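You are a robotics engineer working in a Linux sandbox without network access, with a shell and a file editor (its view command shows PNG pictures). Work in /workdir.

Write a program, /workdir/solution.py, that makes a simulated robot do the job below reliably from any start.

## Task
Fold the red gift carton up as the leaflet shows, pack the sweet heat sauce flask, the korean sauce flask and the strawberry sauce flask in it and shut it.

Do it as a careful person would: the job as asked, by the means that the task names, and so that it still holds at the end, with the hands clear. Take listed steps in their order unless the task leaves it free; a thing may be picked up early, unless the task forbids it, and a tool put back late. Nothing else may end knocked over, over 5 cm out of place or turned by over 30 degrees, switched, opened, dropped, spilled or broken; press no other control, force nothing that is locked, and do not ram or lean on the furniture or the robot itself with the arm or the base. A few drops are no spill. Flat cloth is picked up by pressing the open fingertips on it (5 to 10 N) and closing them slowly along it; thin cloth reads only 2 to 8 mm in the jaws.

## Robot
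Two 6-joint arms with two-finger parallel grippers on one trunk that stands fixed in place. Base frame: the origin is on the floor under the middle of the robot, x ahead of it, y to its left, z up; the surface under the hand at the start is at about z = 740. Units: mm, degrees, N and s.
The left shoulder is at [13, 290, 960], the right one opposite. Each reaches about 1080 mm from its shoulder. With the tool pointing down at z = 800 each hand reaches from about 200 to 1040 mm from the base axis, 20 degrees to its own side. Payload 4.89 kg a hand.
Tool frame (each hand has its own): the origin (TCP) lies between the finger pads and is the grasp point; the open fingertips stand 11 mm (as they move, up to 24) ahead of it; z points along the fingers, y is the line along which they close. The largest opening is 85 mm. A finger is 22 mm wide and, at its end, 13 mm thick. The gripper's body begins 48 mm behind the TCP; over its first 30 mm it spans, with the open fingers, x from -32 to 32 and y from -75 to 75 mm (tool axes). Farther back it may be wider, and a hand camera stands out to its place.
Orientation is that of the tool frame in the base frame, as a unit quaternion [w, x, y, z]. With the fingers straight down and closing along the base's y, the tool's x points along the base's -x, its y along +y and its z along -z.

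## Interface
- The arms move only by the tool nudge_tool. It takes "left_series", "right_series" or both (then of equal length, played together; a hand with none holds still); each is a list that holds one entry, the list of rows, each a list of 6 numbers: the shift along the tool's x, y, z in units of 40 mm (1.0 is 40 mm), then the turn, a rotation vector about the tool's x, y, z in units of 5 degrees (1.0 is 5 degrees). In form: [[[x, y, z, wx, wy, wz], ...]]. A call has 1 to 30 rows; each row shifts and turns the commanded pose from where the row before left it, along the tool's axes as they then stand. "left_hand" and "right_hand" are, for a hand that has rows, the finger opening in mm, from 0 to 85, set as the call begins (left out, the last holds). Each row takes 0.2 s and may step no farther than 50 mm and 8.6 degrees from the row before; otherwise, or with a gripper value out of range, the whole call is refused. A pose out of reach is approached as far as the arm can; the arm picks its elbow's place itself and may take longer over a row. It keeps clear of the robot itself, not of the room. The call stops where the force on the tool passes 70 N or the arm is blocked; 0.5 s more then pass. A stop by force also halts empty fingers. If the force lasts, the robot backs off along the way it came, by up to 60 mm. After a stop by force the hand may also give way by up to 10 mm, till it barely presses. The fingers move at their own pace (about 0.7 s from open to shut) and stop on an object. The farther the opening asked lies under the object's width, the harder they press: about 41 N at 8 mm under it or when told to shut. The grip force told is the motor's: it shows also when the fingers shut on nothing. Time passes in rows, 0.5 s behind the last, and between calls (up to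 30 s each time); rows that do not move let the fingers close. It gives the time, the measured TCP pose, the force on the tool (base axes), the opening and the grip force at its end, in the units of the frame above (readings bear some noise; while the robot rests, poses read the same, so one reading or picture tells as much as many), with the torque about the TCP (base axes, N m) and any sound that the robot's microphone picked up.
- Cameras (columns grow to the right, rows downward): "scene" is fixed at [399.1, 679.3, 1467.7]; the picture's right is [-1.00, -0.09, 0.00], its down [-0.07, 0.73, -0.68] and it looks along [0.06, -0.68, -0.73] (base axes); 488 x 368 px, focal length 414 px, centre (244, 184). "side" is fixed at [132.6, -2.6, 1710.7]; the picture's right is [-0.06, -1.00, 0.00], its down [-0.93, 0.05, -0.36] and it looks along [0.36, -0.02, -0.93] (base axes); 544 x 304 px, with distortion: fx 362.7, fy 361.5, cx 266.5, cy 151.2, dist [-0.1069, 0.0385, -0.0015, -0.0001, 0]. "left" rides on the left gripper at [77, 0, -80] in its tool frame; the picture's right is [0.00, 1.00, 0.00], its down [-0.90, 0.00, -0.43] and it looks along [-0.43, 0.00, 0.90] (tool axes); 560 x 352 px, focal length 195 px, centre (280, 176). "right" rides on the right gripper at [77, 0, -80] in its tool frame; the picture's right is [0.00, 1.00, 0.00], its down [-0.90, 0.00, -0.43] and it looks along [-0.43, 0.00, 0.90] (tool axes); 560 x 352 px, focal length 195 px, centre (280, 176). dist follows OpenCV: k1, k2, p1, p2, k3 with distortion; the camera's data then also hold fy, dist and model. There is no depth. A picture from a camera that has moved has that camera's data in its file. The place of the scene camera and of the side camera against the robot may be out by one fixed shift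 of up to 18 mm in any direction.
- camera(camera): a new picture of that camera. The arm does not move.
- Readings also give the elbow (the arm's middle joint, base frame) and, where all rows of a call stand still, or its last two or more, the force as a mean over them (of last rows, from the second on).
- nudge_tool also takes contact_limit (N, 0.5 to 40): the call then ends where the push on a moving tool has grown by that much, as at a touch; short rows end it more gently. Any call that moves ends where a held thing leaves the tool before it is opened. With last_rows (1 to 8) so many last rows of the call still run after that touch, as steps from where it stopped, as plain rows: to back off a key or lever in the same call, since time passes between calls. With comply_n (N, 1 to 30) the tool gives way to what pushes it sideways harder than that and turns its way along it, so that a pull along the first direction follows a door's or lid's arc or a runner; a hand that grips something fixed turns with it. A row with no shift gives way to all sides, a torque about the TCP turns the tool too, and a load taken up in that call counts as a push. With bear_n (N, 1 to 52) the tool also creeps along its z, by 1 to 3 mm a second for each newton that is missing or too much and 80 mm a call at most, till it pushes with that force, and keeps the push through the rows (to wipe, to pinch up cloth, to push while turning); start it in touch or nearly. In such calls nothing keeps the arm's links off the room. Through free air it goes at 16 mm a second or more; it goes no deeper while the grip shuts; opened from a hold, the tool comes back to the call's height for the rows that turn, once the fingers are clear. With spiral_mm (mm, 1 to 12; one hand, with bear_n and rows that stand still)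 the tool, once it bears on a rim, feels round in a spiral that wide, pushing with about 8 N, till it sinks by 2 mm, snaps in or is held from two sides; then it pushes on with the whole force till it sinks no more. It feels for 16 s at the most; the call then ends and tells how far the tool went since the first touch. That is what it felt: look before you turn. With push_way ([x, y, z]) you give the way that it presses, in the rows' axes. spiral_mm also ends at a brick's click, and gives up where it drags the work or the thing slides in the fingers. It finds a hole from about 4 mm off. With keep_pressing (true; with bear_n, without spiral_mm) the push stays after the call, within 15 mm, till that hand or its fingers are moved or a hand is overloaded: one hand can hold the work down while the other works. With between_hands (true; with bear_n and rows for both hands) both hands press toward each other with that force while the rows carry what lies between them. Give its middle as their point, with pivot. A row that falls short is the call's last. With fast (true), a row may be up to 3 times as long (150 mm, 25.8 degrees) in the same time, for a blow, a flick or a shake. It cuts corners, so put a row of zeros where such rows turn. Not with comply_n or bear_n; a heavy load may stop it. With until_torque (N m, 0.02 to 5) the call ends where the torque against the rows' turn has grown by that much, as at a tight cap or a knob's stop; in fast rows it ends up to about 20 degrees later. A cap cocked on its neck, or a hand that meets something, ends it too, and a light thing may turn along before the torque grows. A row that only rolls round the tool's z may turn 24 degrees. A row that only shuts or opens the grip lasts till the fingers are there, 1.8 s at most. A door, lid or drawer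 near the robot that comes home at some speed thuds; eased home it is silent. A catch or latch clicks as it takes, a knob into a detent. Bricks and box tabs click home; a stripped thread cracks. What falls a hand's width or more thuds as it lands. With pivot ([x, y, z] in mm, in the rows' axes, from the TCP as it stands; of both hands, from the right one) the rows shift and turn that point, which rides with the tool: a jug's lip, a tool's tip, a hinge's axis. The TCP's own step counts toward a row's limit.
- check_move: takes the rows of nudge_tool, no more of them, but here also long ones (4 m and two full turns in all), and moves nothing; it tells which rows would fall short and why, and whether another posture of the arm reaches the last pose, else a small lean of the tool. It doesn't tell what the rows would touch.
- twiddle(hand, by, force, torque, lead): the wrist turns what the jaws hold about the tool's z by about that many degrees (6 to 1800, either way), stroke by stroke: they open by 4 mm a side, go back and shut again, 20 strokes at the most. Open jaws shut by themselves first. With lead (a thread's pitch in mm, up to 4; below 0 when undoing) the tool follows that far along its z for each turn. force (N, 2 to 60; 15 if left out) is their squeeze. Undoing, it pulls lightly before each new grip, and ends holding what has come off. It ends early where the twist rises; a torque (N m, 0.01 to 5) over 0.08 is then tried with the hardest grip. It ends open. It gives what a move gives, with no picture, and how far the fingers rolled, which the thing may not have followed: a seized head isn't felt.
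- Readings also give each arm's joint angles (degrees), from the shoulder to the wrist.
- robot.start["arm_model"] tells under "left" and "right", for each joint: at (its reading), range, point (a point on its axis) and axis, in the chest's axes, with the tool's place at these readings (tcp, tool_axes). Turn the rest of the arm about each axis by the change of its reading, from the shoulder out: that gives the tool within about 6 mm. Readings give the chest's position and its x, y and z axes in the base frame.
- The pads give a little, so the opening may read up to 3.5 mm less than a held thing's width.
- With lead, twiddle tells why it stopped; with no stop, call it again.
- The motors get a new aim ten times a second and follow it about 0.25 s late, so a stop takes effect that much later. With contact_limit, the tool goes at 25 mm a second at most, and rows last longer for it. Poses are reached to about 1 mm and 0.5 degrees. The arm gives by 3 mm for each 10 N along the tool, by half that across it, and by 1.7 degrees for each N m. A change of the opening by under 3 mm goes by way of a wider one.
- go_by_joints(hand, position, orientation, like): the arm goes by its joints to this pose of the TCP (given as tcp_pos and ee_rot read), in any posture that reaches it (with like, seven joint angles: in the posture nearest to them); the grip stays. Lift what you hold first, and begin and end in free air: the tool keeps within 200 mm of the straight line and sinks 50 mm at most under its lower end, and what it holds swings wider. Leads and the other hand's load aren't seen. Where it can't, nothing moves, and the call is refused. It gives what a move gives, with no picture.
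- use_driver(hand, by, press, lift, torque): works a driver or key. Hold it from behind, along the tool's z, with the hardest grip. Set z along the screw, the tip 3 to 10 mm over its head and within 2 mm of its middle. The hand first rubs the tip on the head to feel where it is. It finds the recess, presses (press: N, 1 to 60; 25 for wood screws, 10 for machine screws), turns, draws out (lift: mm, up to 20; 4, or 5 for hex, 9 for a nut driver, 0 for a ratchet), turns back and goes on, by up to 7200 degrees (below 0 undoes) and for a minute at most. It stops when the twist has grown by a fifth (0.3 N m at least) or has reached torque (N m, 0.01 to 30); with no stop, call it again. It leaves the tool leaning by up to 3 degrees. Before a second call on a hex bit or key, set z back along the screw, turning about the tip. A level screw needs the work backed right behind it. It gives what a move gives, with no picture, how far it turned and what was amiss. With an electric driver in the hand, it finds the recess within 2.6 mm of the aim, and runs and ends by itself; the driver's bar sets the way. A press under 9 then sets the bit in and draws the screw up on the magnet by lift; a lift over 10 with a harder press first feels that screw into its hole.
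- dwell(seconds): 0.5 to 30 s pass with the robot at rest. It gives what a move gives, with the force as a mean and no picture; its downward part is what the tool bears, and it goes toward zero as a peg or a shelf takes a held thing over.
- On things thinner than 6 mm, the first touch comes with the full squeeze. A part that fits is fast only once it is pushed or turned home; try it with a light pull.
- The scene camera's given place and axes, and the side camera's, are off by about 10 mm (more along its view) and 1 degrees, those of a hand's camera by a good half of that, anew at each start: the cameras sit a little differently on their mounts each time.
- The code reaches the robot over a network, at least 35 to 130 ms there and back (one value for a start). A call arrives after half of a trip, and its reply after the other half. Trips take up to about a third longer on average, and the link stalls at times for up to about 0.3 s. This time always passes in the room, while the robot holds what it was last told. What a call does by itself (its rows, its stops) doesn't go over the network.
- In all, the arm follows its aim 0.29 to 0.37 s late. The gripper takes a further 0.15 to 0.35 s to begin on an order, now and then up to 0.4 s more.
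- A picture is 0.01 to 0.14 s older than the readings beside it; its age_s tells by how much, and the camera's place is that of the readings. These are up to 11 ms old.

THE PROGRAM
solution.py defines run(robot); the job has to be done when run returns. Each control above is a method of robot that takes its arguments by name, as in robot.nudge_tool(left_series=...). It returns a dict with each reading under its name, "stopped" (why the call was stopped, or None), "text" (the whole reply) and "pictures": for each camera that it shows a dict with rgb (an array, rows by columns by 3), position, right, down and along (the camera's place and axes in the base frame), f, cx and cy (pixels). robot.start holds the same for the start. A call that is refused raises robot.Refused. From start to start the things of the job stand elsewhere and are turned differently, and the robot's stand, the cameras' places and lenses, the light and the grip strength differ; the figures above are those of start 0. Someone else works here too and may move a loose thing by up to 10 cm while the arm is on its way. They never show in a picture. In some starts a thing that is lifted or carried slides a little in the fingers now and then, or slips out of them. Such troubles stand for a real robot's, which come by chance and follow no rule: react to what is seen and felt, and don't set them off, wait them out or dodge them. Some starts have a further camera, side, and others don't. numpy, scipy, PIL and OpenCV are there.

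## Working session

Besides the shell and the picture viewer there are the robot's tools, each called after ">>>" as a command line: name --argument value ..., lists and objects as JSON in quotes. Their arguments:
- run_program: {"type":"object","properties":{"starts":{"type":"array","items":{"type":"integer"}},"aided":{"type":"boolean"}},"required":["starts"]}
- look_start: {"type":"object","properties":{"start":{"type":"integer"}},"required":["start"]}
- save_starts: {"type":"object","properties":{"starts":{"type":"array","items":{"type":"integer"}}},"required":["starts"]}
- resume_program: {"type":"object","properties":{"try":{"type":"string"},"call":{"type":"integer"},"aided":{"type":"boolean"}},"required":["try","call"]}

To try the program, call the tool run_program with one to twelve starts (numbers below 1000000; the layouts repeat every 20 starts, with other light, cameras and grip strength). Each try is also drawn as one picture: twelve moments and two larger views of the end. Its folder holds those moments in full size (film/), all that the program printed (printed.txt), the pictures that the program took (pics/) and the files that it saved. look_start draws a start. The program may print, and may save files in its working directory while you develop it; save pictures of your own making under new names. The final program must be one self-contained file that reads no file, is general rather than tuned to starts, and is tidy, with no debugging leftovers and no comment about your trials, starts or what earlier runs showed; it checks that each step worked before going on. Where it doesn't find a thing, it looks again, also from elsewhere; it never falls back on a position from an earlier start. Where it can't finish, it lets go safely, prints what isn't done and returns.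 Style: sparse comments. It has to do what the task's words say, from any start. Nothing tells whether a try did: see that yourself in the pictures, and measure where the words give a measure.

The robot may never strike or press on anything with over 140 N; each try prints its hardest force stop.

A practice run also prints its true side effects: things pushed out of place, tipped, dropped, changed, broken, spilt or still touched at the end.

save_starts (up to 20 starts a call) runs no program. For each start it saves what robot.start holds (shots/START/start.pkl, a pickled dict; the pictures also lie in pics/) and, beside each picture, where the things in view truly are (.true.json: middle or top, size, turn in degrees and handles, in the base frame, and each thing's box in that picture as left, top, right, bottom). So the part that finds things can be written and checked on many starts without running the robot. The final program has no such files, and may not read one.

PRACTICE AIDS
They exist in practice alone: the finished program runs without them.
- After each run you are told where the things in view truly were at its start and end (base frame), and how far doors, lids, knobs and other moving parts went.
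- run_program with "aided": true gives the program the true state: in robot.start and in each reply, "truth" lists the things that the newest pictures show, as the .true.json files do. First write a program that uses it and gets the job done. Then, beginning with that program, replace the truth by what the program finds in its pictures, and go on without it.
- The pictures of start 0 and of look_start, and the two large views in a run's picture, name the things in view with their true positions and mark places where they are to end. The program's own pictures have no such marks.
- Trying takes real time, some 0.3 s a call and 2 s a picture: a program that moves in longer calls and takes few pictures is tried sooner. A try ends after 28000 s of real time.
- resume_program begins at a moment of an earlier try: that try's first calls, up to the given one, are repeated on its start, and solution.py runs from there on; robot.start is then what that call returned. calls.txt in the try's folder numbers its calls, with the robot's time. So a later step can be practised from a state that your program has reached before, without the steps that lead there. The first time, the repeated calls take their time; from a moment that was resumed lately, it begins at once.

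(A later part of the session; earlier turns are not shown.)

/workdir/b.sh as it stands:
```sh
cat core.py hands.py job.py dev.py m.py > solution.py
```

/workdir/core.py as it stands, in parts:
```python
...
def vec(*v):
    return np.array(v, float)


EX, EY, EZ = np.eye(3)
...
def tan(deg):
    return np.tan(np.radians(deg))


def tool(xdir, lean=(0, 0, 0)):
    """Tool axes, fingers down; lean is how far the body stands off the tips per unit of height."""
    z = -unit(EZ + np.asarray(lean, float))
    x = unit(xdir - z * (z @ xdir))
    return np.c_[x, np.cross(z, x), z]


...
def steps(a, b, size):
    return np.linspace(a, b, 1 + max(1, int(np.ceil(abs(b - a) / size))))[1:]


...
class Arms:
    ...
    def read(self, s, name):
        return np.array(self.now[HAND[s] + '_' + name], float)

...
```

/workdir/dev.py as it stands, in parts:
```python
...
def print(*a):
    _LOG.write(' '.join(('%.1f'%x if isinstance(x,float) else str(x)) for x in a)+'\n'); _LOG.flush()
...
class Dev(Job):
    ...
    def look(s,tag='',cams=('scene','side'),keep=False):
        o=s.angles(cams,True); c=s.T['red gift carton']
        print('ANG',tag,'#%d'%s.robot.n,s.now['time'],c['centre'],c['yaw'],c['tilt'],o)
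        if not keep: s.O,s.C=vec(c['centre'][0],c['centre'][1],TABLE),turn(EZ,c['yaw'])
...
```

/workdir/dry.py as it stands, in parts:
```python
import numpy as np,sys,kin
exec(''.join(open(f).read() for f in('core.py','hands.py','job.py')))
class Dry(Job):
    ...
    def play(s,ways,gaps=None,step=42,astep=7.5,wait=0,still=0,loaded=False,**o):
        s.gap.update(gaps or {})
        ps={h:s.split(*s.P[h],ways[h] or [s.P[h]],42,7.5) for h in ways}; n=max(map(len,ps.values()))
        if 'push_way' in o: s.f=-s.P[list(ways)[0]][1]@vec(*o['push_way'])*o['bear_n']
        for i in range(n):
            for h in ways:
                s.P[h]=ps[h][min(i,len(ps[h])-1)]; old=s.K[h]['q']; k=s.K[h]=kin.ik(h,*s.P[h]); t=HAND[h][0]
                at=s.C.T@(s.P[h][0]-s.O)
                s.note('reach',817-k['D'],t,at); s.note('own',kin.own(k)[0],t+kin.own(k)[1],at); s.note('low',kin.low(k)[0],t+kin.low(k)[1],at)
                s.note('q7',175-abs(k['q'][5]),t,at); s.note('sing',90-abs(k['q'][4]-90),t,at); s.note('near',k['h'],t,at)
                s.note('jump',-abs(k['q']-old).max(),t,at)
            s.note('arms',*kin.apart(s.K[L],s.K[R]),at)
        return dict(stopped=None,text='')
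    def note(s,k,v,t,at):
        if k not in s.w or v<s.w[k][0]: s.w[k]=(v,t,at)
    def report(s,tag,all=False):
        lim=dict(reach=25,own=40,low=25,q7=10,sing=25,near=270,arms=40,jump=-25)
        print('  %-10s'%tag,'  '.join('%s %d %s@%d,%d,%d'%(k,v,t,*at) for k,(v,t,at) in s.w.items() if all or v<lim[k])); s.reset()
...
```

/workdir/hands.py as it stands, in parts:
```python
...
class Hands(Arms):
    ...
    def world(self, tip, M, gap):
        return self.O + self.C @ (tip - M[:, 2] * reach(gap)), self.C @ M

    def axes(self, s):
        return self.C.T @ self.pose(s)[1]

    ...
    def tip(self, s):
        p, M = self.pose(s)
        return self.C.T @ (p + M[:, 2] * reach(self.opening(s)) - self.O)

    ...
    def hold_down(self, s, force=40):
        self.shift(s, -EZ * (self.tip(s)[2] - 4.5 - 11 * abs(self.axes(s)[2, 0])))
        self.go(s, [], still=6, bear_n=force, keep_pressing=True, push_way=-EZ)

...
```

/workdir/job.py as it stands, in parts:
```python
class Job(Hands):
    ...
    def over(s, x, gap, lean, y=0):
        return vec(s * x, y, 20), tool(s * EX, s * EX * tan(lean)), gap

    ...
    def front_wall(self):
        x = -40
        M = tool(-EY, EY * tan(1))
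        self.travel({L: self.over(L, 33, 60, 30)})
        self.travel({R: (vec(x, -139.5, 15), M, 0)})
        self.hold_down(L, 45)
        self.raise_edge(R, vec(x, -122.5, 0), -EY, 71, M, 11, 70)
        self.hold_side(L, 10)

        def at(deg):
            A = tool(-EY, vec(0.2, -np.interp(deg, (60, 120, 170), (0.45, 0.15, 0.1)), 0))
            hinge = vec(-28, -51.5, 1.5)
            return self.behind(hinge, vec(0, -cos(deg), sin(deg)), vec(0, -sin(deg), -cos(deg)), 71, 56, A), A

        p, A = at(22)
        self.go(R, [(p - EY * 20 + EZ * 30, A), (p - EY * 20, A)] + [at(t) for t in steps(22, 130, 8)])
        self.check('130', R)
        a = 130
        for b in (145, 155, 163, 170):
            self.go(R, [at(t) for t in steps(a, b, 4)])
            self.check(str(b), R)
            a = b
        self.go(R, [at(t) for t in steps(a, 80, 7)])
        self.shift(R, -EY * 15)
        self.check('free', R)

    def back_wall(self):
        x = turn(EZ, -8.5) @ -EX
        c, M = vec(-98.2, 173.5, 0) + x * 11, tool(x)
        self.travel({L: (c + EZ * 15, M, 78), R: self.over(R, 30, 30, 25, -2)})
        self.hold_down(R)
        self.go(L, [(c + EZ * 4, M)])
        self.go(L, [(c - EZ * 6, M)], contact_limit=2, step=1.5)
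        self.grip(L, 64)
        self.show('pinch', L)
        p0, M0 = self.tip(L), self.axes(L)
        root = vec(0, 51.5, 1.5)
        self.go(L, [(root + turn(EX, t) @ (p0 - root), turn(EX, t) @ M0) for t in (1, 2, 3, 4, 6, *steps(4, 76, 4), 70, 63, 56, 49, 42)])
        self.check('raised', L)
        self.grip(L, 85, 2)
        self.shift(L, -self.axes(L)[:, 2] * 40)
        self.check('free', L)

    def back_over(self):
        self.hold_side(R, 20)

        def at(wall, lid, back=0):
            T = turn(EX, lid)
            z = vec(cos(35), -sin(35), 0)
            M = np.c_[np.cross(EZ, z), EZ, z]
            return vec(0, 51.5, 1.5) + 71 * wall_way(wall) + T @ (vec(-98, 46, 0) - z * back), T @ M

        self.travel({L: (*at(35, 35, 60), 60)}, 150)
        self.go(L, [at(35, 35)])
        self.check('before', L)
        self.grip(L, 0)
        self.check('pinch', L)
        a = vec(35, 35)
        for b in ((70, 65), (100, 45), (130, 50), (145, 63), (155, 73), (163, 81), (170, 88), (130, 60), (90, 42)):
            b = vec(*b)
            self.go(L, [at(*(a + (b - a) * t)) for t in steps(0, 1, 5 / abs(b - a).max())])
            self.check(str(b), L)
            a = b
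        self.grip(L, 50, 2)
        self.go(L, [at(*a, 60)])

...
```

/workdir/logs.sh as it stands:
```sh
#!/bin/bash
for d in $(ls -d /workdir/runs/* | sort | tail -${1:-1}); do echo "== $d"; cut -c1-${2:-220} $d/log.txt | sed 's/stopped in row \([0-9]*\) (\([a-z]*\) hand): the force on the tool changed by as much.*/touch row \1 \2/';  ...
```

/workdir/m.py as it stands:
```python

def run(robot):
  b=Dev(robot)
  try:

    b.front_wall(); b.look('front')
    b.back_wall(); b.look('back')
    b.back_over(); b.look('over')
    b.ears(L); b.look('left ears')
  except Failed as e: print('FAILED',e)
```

>>> resume_program --try "021_start0" --call 9 --aided true

```text
start 0: the program ran to its end; ended at 42 s after 17 calls; force stops 0; side effects: gift box is still touched; picture: runs/022_start0/film.png
truly, at the start (base frame, mm): red gift carton middle [472.0, 132.0, 741.0], turned -77.0 degrees; sweet heat sauce flask middle [569.0, -274.0, 752.0], turned 79.0 degrees; red gift carton inside top [476.0, 133.0, 743.0], turned -77.0 degrees; korean sauce flask middle [490.0, -254.0, 752.0], turned 72.0 degrees; strawberry sauce flask middle [410.0, -234.0, 752.0], turned 78.0 degrees; gift carton leaflet middle [803.0, -158.0, 873.0], turned -85.0 degrees; red gift carton right back ear middle [578.0, 52.0, 741.0], turned to 0.0 degrees (shut 90.0, open 0.0); red gift carton back wall middle [557.0, 152.0, 741.0], turned to -0.0 degrees (shut 90.0, open 0.0); red gift carton right outer wall middle [499.0, 16.0, 741.0], turned to 0.0 degrees (shut 90.0, open 0.0); red gift carton right lid wing middle [661.0, 76.0, 741.0], turned to 0.0 degrees (shut 90.0, open 0.0); red gift carton lid middle [640.0, 171.0, 741.0], turned to -0.0 degrees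 (shut 90.0, open 0.0); cream flask tray middle [489.0, -257.0, 747.0], turned 76.0 degrees; red gift carton right wall top middle [507.0, -21.0, 741.0], turned to -0.0 degrees (shut 90.0, open 0.0); red gift carton left back ear middle [532.0, 252.0, 741.0], turned to 0.0 degrees (shut 90.0, open 0.0); red gift carton right inner wall middle [516.0, -58.0, 741.0], turned to -0.0 degrees (shut 90.0, open 0.0); red gift carton right front ear middle [412.0, 13.0, 741.0], turned to -0.0 degrees (shut 90.0, open 0.0)
truly, at the end (base frame, mm): red gift carton middle [490.0, 213.0, 741.0], turned -87.0 degrees; sweet heat sauce flask middle [569.0, -274.0, 752.0], turned 79.0 degrees; red gift carton inside top [494.0, 213.0, 743.0], turned -87.0 degrees; korean sauce flask middle [490.0, -254.0, 752.0], turned 72.0 degrees; strawberry sauce flask middle [410.0, -234.0, 752.0], turned 78.0 degrees; red gift carton left outer wall middle [484.0, 332.0, 742.0], turned to 0.2 degrees (shut 90.0, open 0.0); red gift carton front wall middle [408.0, 209.0, 759.0], turned to 30.1 degrees (shut 90.0, open 0.0); red gift carton left front ear middle [404.0, 311.0, 759.0], turned to 0.1 degrees (shut 90.0, open 0.0); red gift carton back wall middle [577.0, 217.0, 741.0], turned to 0.0 degrees (shut 90.0, open 0.0); red gift carton left back ear middle [570.0, 320.0, 742.0], turned to 0.1 degrees (shut 90.0, open 0.0); red gift carton left wall top middle [482.0, 371.0, 742.0], turned to 0.7 degrees (shut 90.0, open 0.0); red gift carton left inner wall middle [480.0, 408.0, 742.0], turned to -0.0 degrees (shut 90.0, open 0.0); red gift carton right outer wall middle [496.0, 94.0, 741.0], turned to 0.0 degrees (shut 90.0, open 0.0); red gift carton right front ear middle [414.0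, 106.0, 759.0], turned to 0.1 degrees (shut 90.0, open 0.0); red gift carton right back ear middle [580.0, 115.0, 742.0], turned to 0.1 degrees (shut 90.0, open 0.0); red gift carton lid middle [662.0, 222.0, 742.0], turned to -0.0 degrees (shut 90.0, open 0.0)
truly, parts that move: red gift carton right back ear turns from 90 (shut) to 0 (open) degrees: 0 at the start, 0 to 0.1 on the way, 0.1 at the end; red gift carton back wall turns from 90 (shut) to 0 (open) degrees: -0 at the start, -0 to -0 on the way, 0 at the end; red gift carton right outer wall turns from 90 (shut) to 0 (open) degrees: 0 at the start, 0 to 0 on the way, 0 at the end; red gift carton right lid wing turns from 90 (shut) to 0 (open) degrees: 0 at the start, 0 to 0 on the way, 0 at the end; red gift carton lid turns from 90 (shut) to 0 (open) degrees: -0 at the start, -0 to -0 on the way, -0 at the end; red gift carton right wall top turns from 90 (shut) to 0 (open) degrees: -0 at the start, -0 to 1.1 on the way, 1.1 at the end; red gift carton left back ear turns from 90 (shut) to 0 (open) degrees: 0 at the start, 0 to 0.1 on the way, 0.1 at the end; red gift carton right inner wall turns from 90 (shut) to 0 (open) degrees: -0 at the start, -0 to -0 on the way, -0 at the end
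```

```bash
cd /workdir && ./logs.sh 1
```

```text
== /workdir/runs/022_start0
ANG start #3 14.6 [489.0, 213.0, 742.0] -87.0 0 
edge r [ -43.  -133.2   -0. ] F [ 0.6 -9.6  3.4] g 0.0 30.2
rise 20 r [ -42.6 -129.    23.2] F [ -1.1 -12.8   0.6] g 0.0 | 0 0 -87  fw=19
rise 45 r [ -43.1 -111.2   51.5] F [ 0.5 -8.4  5. ] g 0.0 | 0 0 -87  fw=46
rise 70 r [-43.1 -80.9  65.1] F [-0.3  0.   0.8] g 0.0 | 0 0 -87  fw=30
   TXT right hand out of reach, approached as far as the arm can: row 3 (row 3: the arm would meet the other arm; short by 29.0 mm and 0.0 degrees)
FAILED a hand cannot reach its place
```

```bash
cd /workdir && tail -9 runs/022_start0/calls.txt | tr '\n' ';'; python3 - <<'EOF'
from dry import *
b=Dry(489,213,-87)
A=kin.ik(L,*b.world(vec(-33,0,8),tool(-EX,-EX*tan(30)),60))
for p in((-43,-133,0),(-43,-111,51),(-43,-81,65),(-42,-118,68),(-40,-147,65)):
    B=kin.ik(R,*b.world(vec(*p),tool(-EY,EY*tan(1)),0))
    d=sorted((round(kin.seg(*A['C'][i][:2],*B['C'][j][:2])-A['C'][i][2]-B['C'][j][2]),i,j) for i in kin.FAR for j in kin.FAR)
    print(p,d[:4])
EOF
```

```text
18 28.4 s nudge_tool;19 30.2 s nudge_tool;20 34.2 s nudge_tool;21 34.3 s camera;22 36.9 s nudge_tool;23 37.0 s camera;24 39.6 s nudge_tool;25 39.7 s camera;26 42.0 s nudge_tool;(-43, -133, 0) [(18, 'w2', 'w2'), (25, 'w2', 'w3'), (28, 'w1', 'w2'), (35, 'w1', 'w3')]
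(-43, -111, 51) [(23, 'w2', 'w3'), (27, 'w2', 'body'), (32, 'w1', 'w3'), (35, 'w1', 'body')]
(-43, -81, 65) [(22, 'body', 'knuck'), (26, 'w2', 'w3'), (27, 'w2', 'body'), (27, 'w3', 'knuck')]
(-42, -118, 68) [(24, 'w2', 'w3'), (25, 'w2', 'body'), (33, 'w1', 'w3'), (34, 'w1', 'body')]
(-40, -147, 65) [(32, 'w2', 'w3'), (33, 'w2', 'body'), (43, 'w1', 'w3'), (44, 'w1', 'body')]
```

View /workdir/runs/022_start0/film/11_42s.png

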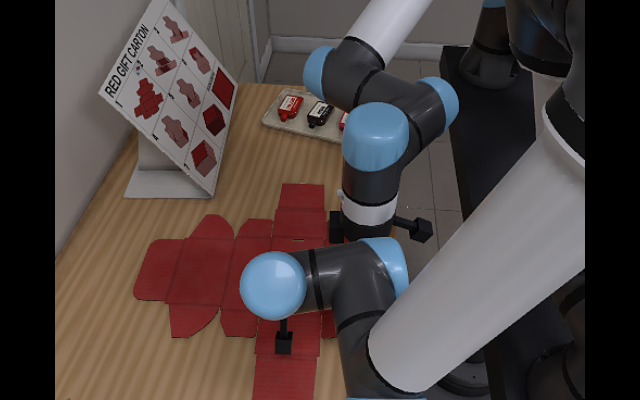

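```bash
cd /workdir && python3 - <<'EOF'
s=open('job.py').read()
s=s.replace("        x = -40\n","        x = -30\n").replace("self.over(L, 33, 60, 30)","self.over(L, 42, 60, 40, 10)").replace("M, 11, 70)","M, 11, 60)")
open('job.py','w').write(s)
s=open('hands.py').read()
s=s.replace("self.tip(s)[2] - 4.5 - 11 * abs(self.axes(s)[2, 0])","self.tip(s)[2] - 4 - 11 * abs(self.axes(s)[2, 0])")
open('hands.py','w').write(s)
EOF
python3 dry.py 'front_wall()' '[(489,213,-87),(560,130,-80),(480,370,-80),(480,370,-65),(480,370,-95)]'; ./b.sh
```

```text
(489, 213, -87)
  front_wall 
(560, 130, -80)
  front_wall 
(480, 370, -80)
  front_wall 
(480, 370, -65)
  front_wall 
(480, 370, -95)
  front_wall 
```

>>> resume_program --try "021_start0" --call 9 --aided true

```text
start 0: the program ran to its end; ended at 81 s after 42 calls; force stops 0; side effects: gift box is still touched; gift box left dust is still touched; picture: runs/023_start0/film.png
truly, at the start (base frame, mm): red gift carton middle [472.0, 132.0, 741.0], turned -77.0 degrees; sweet heat sauce flask middle [569.0, -274.0, 752.0], turned 79.0 degrees; red gift carton inside top [476.0, 133.0, 743.0], turned -77.0 degrees; korean sauce flask middle [490.0, -254.0, 752.0], turned 72.0 degrees; strawberry sauce flask middle [410.0, -234.0, 752.0], turned 78.0 degrees; gift carton leaflet middle [803.0, -158.0, 873.0], turned -85.0 degrees; red gift carton right back ear middle [578.0, 52.0, 741.0], turned to 0.0 degrees (shut 90.0, open 0.0); red gift carton back wall middle [557.0, 152.0, 741.0], turned to -0.0 degrees (shut 90.0, open 0.0); red gift carton right outer wall middle [499.0, 16.0, 741.0], turned to 0.0 degrees (shut 90.0, open 0.0); red gift carton right lid wing middle [661.0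, 76.0, 741.0], turned to 0.0 degrees (shut 90.0, open 0.0); red gift carton lid middle [640.0, 171.0, 741.0], turned to -0.0 degrees (shut 90.0, open 0.0); cream flask tray middle [489.0, -257.0, 747.0], turned 76.0 degrees; red gift carton right wall top middle [507.0, -21.0, 741.0], turned to -0.0 degrees (shut 90.0, open 0.0); red gift carton left back ear middle [532.0, 252.0, 741.0], turned to 0.0 degrees (shut 90.0, open 0.0); red gift carton right inner wall middle [516.0, -58.0, 741.0], turned to -0.0 degrees (shut 90.0, open 0.0); red gift carton right front ear middle [412.0, 13.0, 741.0], turned to -0.0 degrees (shut 90.0, open 0.0)
truly, at the end (base frame, mm): red gift carton middle [494.0, 215.0, 741.0], turned -86.0 degrees; sweet heat sauce flask middle [569.0, -274.0, 752.0], turned 79.0 degrees; red gift carton inside top [498.0, 215.0, 743.0], turned -86.0 degrees; korean sauce flask middle [490.0, -254.0, 752.0], turned 72.0 degrees; red gift carton left lid wing middle [571.0, 318.0, 857.0], turned to 11.7 degrees (shut 90.0, open 0.0); red gift carton front wall middle [438.0, 210.0, 776.0], turned to 82.5 degrees (shut 90.0, open 0.0); red gift carton back wall middle [559.0, 219.0, 775.0], turned to 68.8 degrees (shut 90.0, open 0.0); red gift carton right outer wall middle [503.0, 96.0, 742.0], turned to 0.3 degrees (shut 90.0, open 0.0); red gift carton right front ear middle [436.0, 110.0, 774.0], turned to -26.7 degrees (shut 90.0, open 0.0); red gift carton right back ear middle [566.0, 117.0, 773.0], turned to 0.1 degrees (shut 90.0, open 0.0); red gift carton left back ear middle [550.0, 322.0, 773.0], turned to 1.3 degrees (shut 90.0, open 0.0); red gift carton lid middle [583.0, 221.0, 856.0], turned to 7.3 degrees (shut 90.0, open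 0.0); red gift carton tuck flap middle [603.0, 223.0, 935.0], turned to 0.0 degrees (shut 90.0, open 0.0); red gift carton right lid wing middle [590.0, 123.0, 855.0], turned to 0.0 degrees (shut 90.0, open 0.0); red gift carton left outer wall middle [485.0, 333.0, 742.0], turned to 0.1 degrees (shut 90.0, open 0.0); red gift carton left wall top middle [483.0, 372.0, 742.0], turned to 1.0 degrees (shut 90.0, open 0.0)
truly, parts that move: red gift carton right back ear turns from 90 (shut) to 0 (open) degrees: 0 at the start, 0 to 0.1 on the way, 0.1 at the end; red gift carton back wall turns from 90 (shut) to 0 (open) degrees: -0 at the start, -0 to 68.8 on the way, 68.8 at the end; red gift carton right outer wall turns from 90 (shut) to 0 (open) degrees: 0 at the start, 0 to 0.6 on the way, 0.3 at the end; red gift carton right lid wing turns from 90 (shut) to 0 (open) degrees: 0 at the start, 0 to 0 on the way, 0 at the end; red gift carton lid turns from 90 (shut) to 0 (open) degrees: -0 at the start, -0.3 to 7.3 on the way, 7.3 at the end; red gift carton right wall top turns from 90 (shut) to 0 (open) degrees: -0 at the start, -0 to 1.1 on the way, 0.4 at the end; red gift carton left back ear turns from 90 (shut) to 0 (open) degrees: 0 at the start, 0 to 1.4 on the way, 1.3 at the end; red gift carton right inner wall turns from 90 (shut) to 0 (open) degrees: -0 at the start, -0 to -0 on the way, -0 at the end
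```

```bash
cd /workdir && ./logs.sh 1
```

```text
== /workdir/runs/023_start0
ANG start #3 14.6 [489.0, 213.0, 742.0] -87.0 0 
edge r [ -33.  -133.1    0.1] F [ 2.3 -8.1  4.4] g 0.0 30.4
rise 20 r [ -32.9 -129.4   21.6] F [  2.  -12.2   0.4] g 0.0 | 0 0 -87  fw=18
rise 45 r [ -33.  -111.4   51. ] F [ 2.8 -9.2  5.8] g 0.0 | 0 0 -87  fw=46
rise 60 r [-33.1 -95.1  63.2] F [ 4.8 -7.7  8.5] g 0.0 | 0 0 -87  fw=62
130 r [-27.1 -27.9  46.5] F [-0.3 -1.6  2.2] g 0.0 | 0 0 -87  fw=127 lwt=2
145 r [-28.9 -20.   38.2] F [ 2.4 -3.3  5.5] g 0.0 | 0 0 -87  fw=139 lfe=-4 rfe=-4
155 r [-29.  -15.4  34.1] F [ -0.  -11.7  12.7] g 0.0 | 0 2 -87  fw=144 lfe=-13 rfe=-13
163 r [-29.4 -12.   30.2] F [ -2.2 -19.1  23.7] g 0.0 | 0 3 -86  fw=149 lfe=-25 rfe=-25
170 r [-29.5  -5.7  24.3] F [ -5.9 -23.5  26.7] g 0.0 | 0 6 -86  fw=156 lfe=-45 rfe=-45
free r [-24.5 -83.5  46.6] F [-0.3 -0.3 -0.1] g 0.0 | 0 5 -86  fw=87 lfe=-27 rfe=-27
ANG front #35 61.0 [494.0, 214.0, 742.0] -86.0 0 fw=87 lfe=-27 lwt=2 rfe=-27
pinch l [-110.8  174.7    0.3] F [1.4 0.5 4.7] g 71.2 75.8
   TXT left hand out of reach, approached as far as the arm can: row 23 (row 23: joint 4 at its end (1 is at the shoulder); short by 4.0 mm and 2.0 degrees)
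FAILED a hand cannot reach its place
```

```bash
cd /workdir && python3 - <<'EOF'
s=open('job.py').read()
s=s.replace("*steps(4, 76, 4), 70, 63, 56, 49, 42)","*steps(4, 60, 4), 53, 46, 39, 33)")
s=s.replace("at(35, 35, 60), 60)","at(27, 29, 60), 50)").replace("at(35, 35)","at(27, 29)").replace("a = vec(35, 35)","a = vec(27, 29)")
s=s.replace("(145, 63), (155, 73), (163, 81), (170, 88), (130, 60)","(145, 63), (152, 70), (158, 76), (163, 81), (130, 60)")
open('job.py','w').write(s)
s=open('dry.py').read()
s=s.replace("s.note('jump'","s.note('q4',164-k['q'][2],t,at); s.note('jump'").replace("near=270,","near=200,q4=5,")
open('dry.py','w').write(s)
s=open('m.py').read()
s=s.replace("    b.front_wall(); b.look('front')\n","")
open('m.py','w').write(s)
EOF
python3 dry.py 'back_wall();back_over();ears(L)' '[(489,213,-87),(560,130,-80),(480,370,-80),(480,370,-95)]'; ./b.sh
```

```text
(489, 213, -87)
  back_wall( 
  back_over( low 21 lknuck@-115,165,61
  ears(L)    
(560, 130, -80)
  back_wall( 
  back_over( low 21 lknuck@-115,165,61
  ears(L)    
(480, 370, -80)
  back_wall( 
  back_over( low 21 lknuck@-115,165,61
  ears(L)    
(480, 370, -95)
  back_wall( 
  back_over( low 21 lknuck@-115,165,61
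  ears(L)    
```

>>> resume_program --try "023_start0" --call 44 --aided true

```text
start 0: the program ran to its end; ended at 158 s after 73 calls; force stops 0; side effects: gift box right side is still touched; picture: runs/024_start0/film.png
truly, at the start (base frame, mm): red gift carton middle [472.0, 132.0, 741.0], turned -77.0 degrees; sweet heat sauce flask middle [569.0, -274.0, 752.0], turned 79.0 degrees; red gift carton inside top [476.0, 133.0, 743.0], turned -77.0 degrees; korean sauce flask middle [490.0, -254.0, 752.0], turned 72.0 degrees; strawberry sauce flask middle [410.0, -234.0, 752.0], turned 78.0 degrees; gift carton leaflet middle [803.0, -158.0, 873.0], turned -85.0 degrees; red gift carton right back ear middle [578.0, 52.0, 741.0], turned to 0.0 degrees (shut 90.0, open 0.0); red gift carton back wall middle [557.0, 152.0, 741.0], turned to -0.0 degrees (shut 90.0, open 0.0); red gift carton right outer wall middle [499.0, 16.0, 741.0], turned to 0.0 degrees (shut 90.0, open 0.0); red gift carton right lid wing middle [661.0, 76.0, 741.0], turned to 0.0 degrees (shut 90.0, open 0.0); red gift carton lid middle [640.0, 171.0, 741.0], turned to -0.0 degrees (shut 90.0, open 0.0); cream flask tray middle [489.0, -257.0, 747.0], turned 76.0 degrees; red gift carton right wall top middle [507.0, -21.0, 741.0], turned to -0.0 degrees (shut 90.0, open 0.0); red gift carton left back ear middle [532.0, 252.0, 741.0], turned to 0.0 degrees (shut 90.0, open 0.0); red gift carton right inner wall middle [516.0, -58.0, 741.0], turned to -0.0 degrees (shut 90.0, open 0.0); red gift carton right front ear middle [412.0, 13.0, 741.0], turned to -0.0 degrees (shut 90.0, open 0.0)
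truly, at the end (base frame, mm): red gift carton middle [490.0, 209.0, 742.0], turned -86.0 degrees; red gift carton inside top [494.0, 210.0, 743.0], turned -86.0 degrees; korean sauce flask middle [490.0, -254.0, 752.0], turned 72.0 degrees; strawberry sauce flask middle [410.0, -234.0, 752.0], turned 78.0 degrees; red gift carton right wall top middle [500.0, 52.0, 741.0], turned to 3.3 degrees (shut 90.0, open 0.0); red gift carton right outer wall middle [497.0, 91.0, 741.0], turned to -0.2 degrees (shut 90.0, open 0.0); red gift carton left back ear middle [520.0, 294.0, 779.0], turned to 83.3 degrees (shut 90.0, open 0.0); red gift carton left outer wall middle [482.0, 328.0, 742.0], turned to 0.0 degrees (shut 90.0, open 0.0); red gift carton right inner wall middle [502.0, 14.0, 743.0], turned to -0.1 degrees (shut 90.0, open 0.0); red gift carton left wall top middle [480.0, 367.0, 742.0], turned to 0.7 degrees (shut 90.0, open 0.0); red gift carton left front ear middle [447.0, 291.0, 780.0], turned to 80.1 degrees (shut 90.0, open 0.0); red gift carton right back ear middle [567.0, 115.0, 772.0], turned to -34.3 degrees (shut 90.0, open 0.0); red gift carton right front ear middle [427.0, 105.0, 772.0], turned to -25.7 degrees (shut 90.0, open 0.0); red gift carton left inner wall middle [477.0, 405.0, 742.0], turned to -0.0 degrees (shut 90.0, open 0.0); red gift carton left lid wing middle [590.0, 314.0, 837.0], turned to 0.4 degrees (shut 90.0, open 0.0); red gift carton back wall middle [548.0, 213.0, 777.0], turned to 78.8 degrees (shut 90.0, open 0.0)
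truly, parts that move: red gift carton right back ear turns from 90 (shut) to 0 (open) degrees: 0 at the start, -65.2 to 0.1 on the way, -34.3 at the end; red gift carton back wall turns from 90 (shut) to 0 (open) degrees: -0 at the start, -0 to 84.6 on the way, 78.8 at the end; red gift carton right outer wall turns from 90 (shut) to 0 (open) degrees: 0 at the start, -9.9 to 0.8 on the way, -0.2 at the end; red gift carton right lid wing turns from 90 (shut) to 0 (open) degrees: 0 at the start, 0 to 0 on the way, -0 at the end; red gift carton lid turns from 90 (shut) to 0 (open) degrees: -0 at the start, -84.9 to 7.2 on the way, -46.8 at the end; red gift carton right wall top turns from 90 (shut) to 0 (open) degrees: -0 at the start, -0 to 8.2 on the way, 3.3 at the end; red gift carton left back ear turns from 90 (shut) to 0 (open) degrees: 0 at the start, -65.2 to 160.9 on the way, 83.3 at the end; red gift carton right inner wall turns from 90 (shut) to 0 (open) degrees: -0 at the start, -0.1 to -0 on the way, -0.1 at the end
```

```bash
cd /workdir && ./logs.sh 1
```

```text
== /workdir/runs/024_start0
ANG start #3 61.9 [495.0, 214.0, 742.0] -86.0 0 fw=87 lfe=-26 lwt=2 rfe=-26
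pinch l [-110.5  173.9   -0.1] F [0.8 0.6 5.4] g 71.3 76.2
raised l [-112.   155.5   66.1] F [-3.8  4.   3.3] g 69.3 | 0 0 -86  bw=28 fw=83 llw=9 l=7
free l [-110.4  130.7  103.1] F [ 0.3  0.7 -0.5] g 85.0 | 0 0 -86  bw=16 llw=1 l=0
ANG back #16 85.8 [495.0, 215.0, 741.0] -86.0 0 bw=16 fw=83 lfe=-26 rfe=-26
before l [-100.   155.3   53.4] F [0.4 1.  0.5] g 50.2 | 6 -10 -85  bw=19 fw=79 rwt=2
pinch l [-97.5 153.1  53.2] F [ 0.  -0.2  0.4] g 3.1 | 6 -10 -85  bw=22 l=7
[70. 65.] l [-97.5  97.1 112.1] F [3.5 3.9 3. ] g 3.1 | 6 -10 -85  bw=61 l=5
[100.  45.] l [-98.1  71.3 108.7] F [ 3.6  4.  14.8] g 3.1 | 6 -10 -85 t1 l=-52 row=-2 rwt=4
[130.  50.] l [-96.6  31.9  92.3] F [ 4.3 -7.8 15.2] g 4.2 | 6 -10 -85  llw=-3 l=-85 row=0
[145.  63.] l [-97.2  14.9  89.4] F [ 4.2 -4.9 25.5] g 5.7 | 6 -10 -85 t1 lbe=-8 l=-83 rbe=-8 row=-2
[152.  70.] l [-100.9    6.    83.7] F [ 3.6 -2.2 37.9] g 6.9 | 6 -10 -85 t3 lbe=-22 low=4 rbe=-22 row=-9 rwt=8
[158.  76.] l [-100.7   -4.5   80. ] F [ 2.3 -5.  39.2] g 6.6 | 6 -10 -85 t3 lbe=-38 rbe=-38
[163.  81.] l [-100.2  -10.7   73.3] F [-0.7 -9.6 33. ] g 6.6 | 6 -10 -85 t3 lbe=-65 rbe=-65
[130.  60.] l [-98.4  26.7  97.8] F [-2.4 -8.6 12.6] g 3.6 | 5 -5 -87 t1 lbe=-34 llw=0 low=2 l=-73 rbe=-34 row=-3 rwt=4
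[90. 42.] l [-100.5   86.7  106.4] F [ 5.9 -0.  13.5] g 3.2 | 5 -5 -87 t3 l=-48 row=-8 rwt=7
ANG over #47 126.5 [490.0, 209.0, 742.0] -87.0 0 bw=80 fw=82 lbe=-34 rbe=-34 rfe=-26 rwt=4
ear 60 l [-104.7  -42.7   17.3] F [-2.3 -0.8  1.2] g 0.0 | 0 0 -87  fw=92 lfe=54 row=0
ear 120 l [-79.7 -13.4  14.4] F [-1.6  0.5 -0.2] g 0.0 | 0 0 -87  lfe=114 lwt=1
ear 168 l [-61.8 -32.9  14.6] F [ 1.   1.3 -1.1] g 0.0 | 0 0 -87  fw=76 lfe=156
ear 85 l [-94.4 -30.6  15. ] F [ 0.  -1.2  0.6] g 0.0 | 0 0 -86  lfe=85
free l [-108.4  -31.2   15.8] F [ 0.1 -0.2 -0.2] g 0.0 | 0 0 -86  lfe=80
ear 60 l [-107.    39.9   17.6] F [-1.6  1.2  0.4] g 0.0 | 0 0 -86  bw=84 lbe=56
ear 120 l [-78.4  14.8  14.5] F [-1.5 -0.2  0.2] g 0.0 | 0 0 -86  lbe=117 lfe=93
ear 168 l [-60.4  30.6  15.7] F [-2.7 -1.2  0.6] g 0.0 | 0 0 -86  bw=79 lbe=161 lfe=119
ear 85 l [-96.6  31.2  15.5] F [0.1 0.6 1. ] g 0.0 | 0 0 -86  lbe=83 lfe=80
free l [-111.    31.3   15.7] F [ 0.3 -0.4  0.3] g 0.0 | 0 0 -86  
ANG left ears #73 157.9 [490.0, 209.0, 742.0] -86.0 0 bw=79 lbe=83 lfe=80 rbe=-34 rfe=-26 rwt=3
```

```bash
cd /workdir && ls && cat b.sh && cat core.py
```

```text
b.sh
core.py
dev.py
dry.py
e1.py
e10.py
e11.py
e12.py
e2.py
e3.py
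e4.py
e5.py
e6.py
e7.py
e8.py
e9.py
hands.py
job.py
job_old.py
kin.py
last.sh
lay.py
lib.py
lib0.py
logs.sh
m.py
mont.py
ortho.py
pics
runs
shots
solution.py
start0
tr.py
v
cat core.py hands.py job.py dev.py m.py > solution.py
import numpy as np
import cv2
from scipy.spatial.transform import Rotation as Rot

TABLE = 740.0
HAND = {-1: 'left', 1: 'right'}
L, R = -1, 1


def vec(*v):
    return np.array(v, float)


EX, EY, EZ = np.eye(3)


def unit(v):
    v = np.asarray(v, float)
    return v / np.linalg.norm(v)


def turn(axis, deg):
    return Rot.from_rotvec(unit(axis) * np.radians(deg)).as_matrix()


def cos(deg):
    return np.cos(np.radians(deg))


def sin(deg):
    return np.sin(np.radians(deg))


def tan(deg):
    return np.tan(np.radians(deg))


def tool(xdir, lean=(0, 0, 0)):
    """Tool axes, fingers down; lean is how far the body stands off the tips per unit of height."""
    z = -unit(EZ + np.asarray(lean, float))
    x = unit(xdir - z * (z @ xdir))
    return np.c_[x, np.cross(z, x), z]


def reach(gap):
    """How far the fingertips stand ahead of the TCP."""
    return np.sqrt(57.5 ** 2 - (gap / 2 - 5.7) ** 2) - 33.1


def steps(a, b, size):
    return np.linspace(a, b, 1 + max(1, int(np.ceil(abs(b - a) / size))))[1:]


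class Failed(Exception):
    pass


class Arms:
    def __init__(self, robot):
        self.robot = robot
        self.now = dict(robot.start)
        self.gap = {s: 85.0 for s in HAND}

    def read(self, s, name):
        return np.array(self.now[HAND[s] + '_' + name], float)

    def pose(self, s):
        w, x, y, z = self.read(s, 'ee_rot')
        return self.read(s, 'tcp_pos'), Rot.from_quat([x, y, z, w]).as_matrix()

    def force(self, s):
        return self.read(s, 'mean force' if HAND[s] + '_mean force' in self.now else 'force')

    def take(self, reply):
        self.now = {k: v for k, v in self.now.items() if 'mean force' not in k}
        self.now.update(reply)
        return reply

    def aim(self, s):
        """The pose that the arm is told to hold: the measured one, less what it gives under load."""
        p, M = self.pose(s)
        return p - M @ (M.T @ self.force(s) * vec(.15, .15, .3)), M

    @staticmethod
    def split(p0, M0, way, step, astep):
        out = []
        for p1, M1 in way:
            w = Rot.from_matrix(M0.T @ M1).as_rotvec()
            n = int(max(1, np.ceil(np.linalg.norm(p1 - p0) / step), np.ceil(np.degrees(np.linalg.norm(w)) / astep)))
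            out += [(p0 + (p1 - p0) * i / n, M0 @ Rot.from_rotvec(w * i / n).as_matrix()) for i in range(1, n + 1)]
            p0, M0 = p1, M1
        return out

    @staticmethod
    def rows(p0, M0, poses):
        out = []
        for p, M in poses:
            w = np.degrees(Rot.from_matrix(M0.T @ M).as_rotvec())
            out.append([float(v) for v in np.r_[M0.T @ (p - p0) / 40, w / 5]])
            p0, M0 = p, M
        return out

    def play(self, ways, gaps=None, step=42, astep=7.5, wait=0, still=0, loaded=False, **options):
        """Takes each hand of ways through its TCP poses, with rows at rest before (wait) and after (still)."""
        loaded = loaded or 'bear_n' in options
        at = {s: self.pose(s) if loaded else self.aim(s) for s in ways}
        poses = {s: [at[s]] * wait + self.split(*at[s], ways[s] or [at[s]], step, astep) for s in ways}
        n = max(map(len, poses.values())) + still
        self.gap.update(gaps or {})
        size = int(np.ceil(n / np.ceil(n / 30)))
        for i in range(0, n, size):
            args = dict(options)
            for s in ways:
                part = (poses[s] + poses[s][-1:] * n)[i:min(n, i + size)]
                args[HAND[s] + '_series'] = [self.rows(*(at[s] if loaded else self.aim(s)), part)]
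                at[s] = part[-1]
                if i == 0 and s in (gaps or {}):
                    args[HAND[s] + '_hand'] = float(gaps[s])
            reply = self.take(self.robot.nudge_tool(**args))
            if 'out of reach' in reply['text']:
                raise Failed('a hand cannot reach its place')
            if reply['stopped']:
                break
        return reply
```

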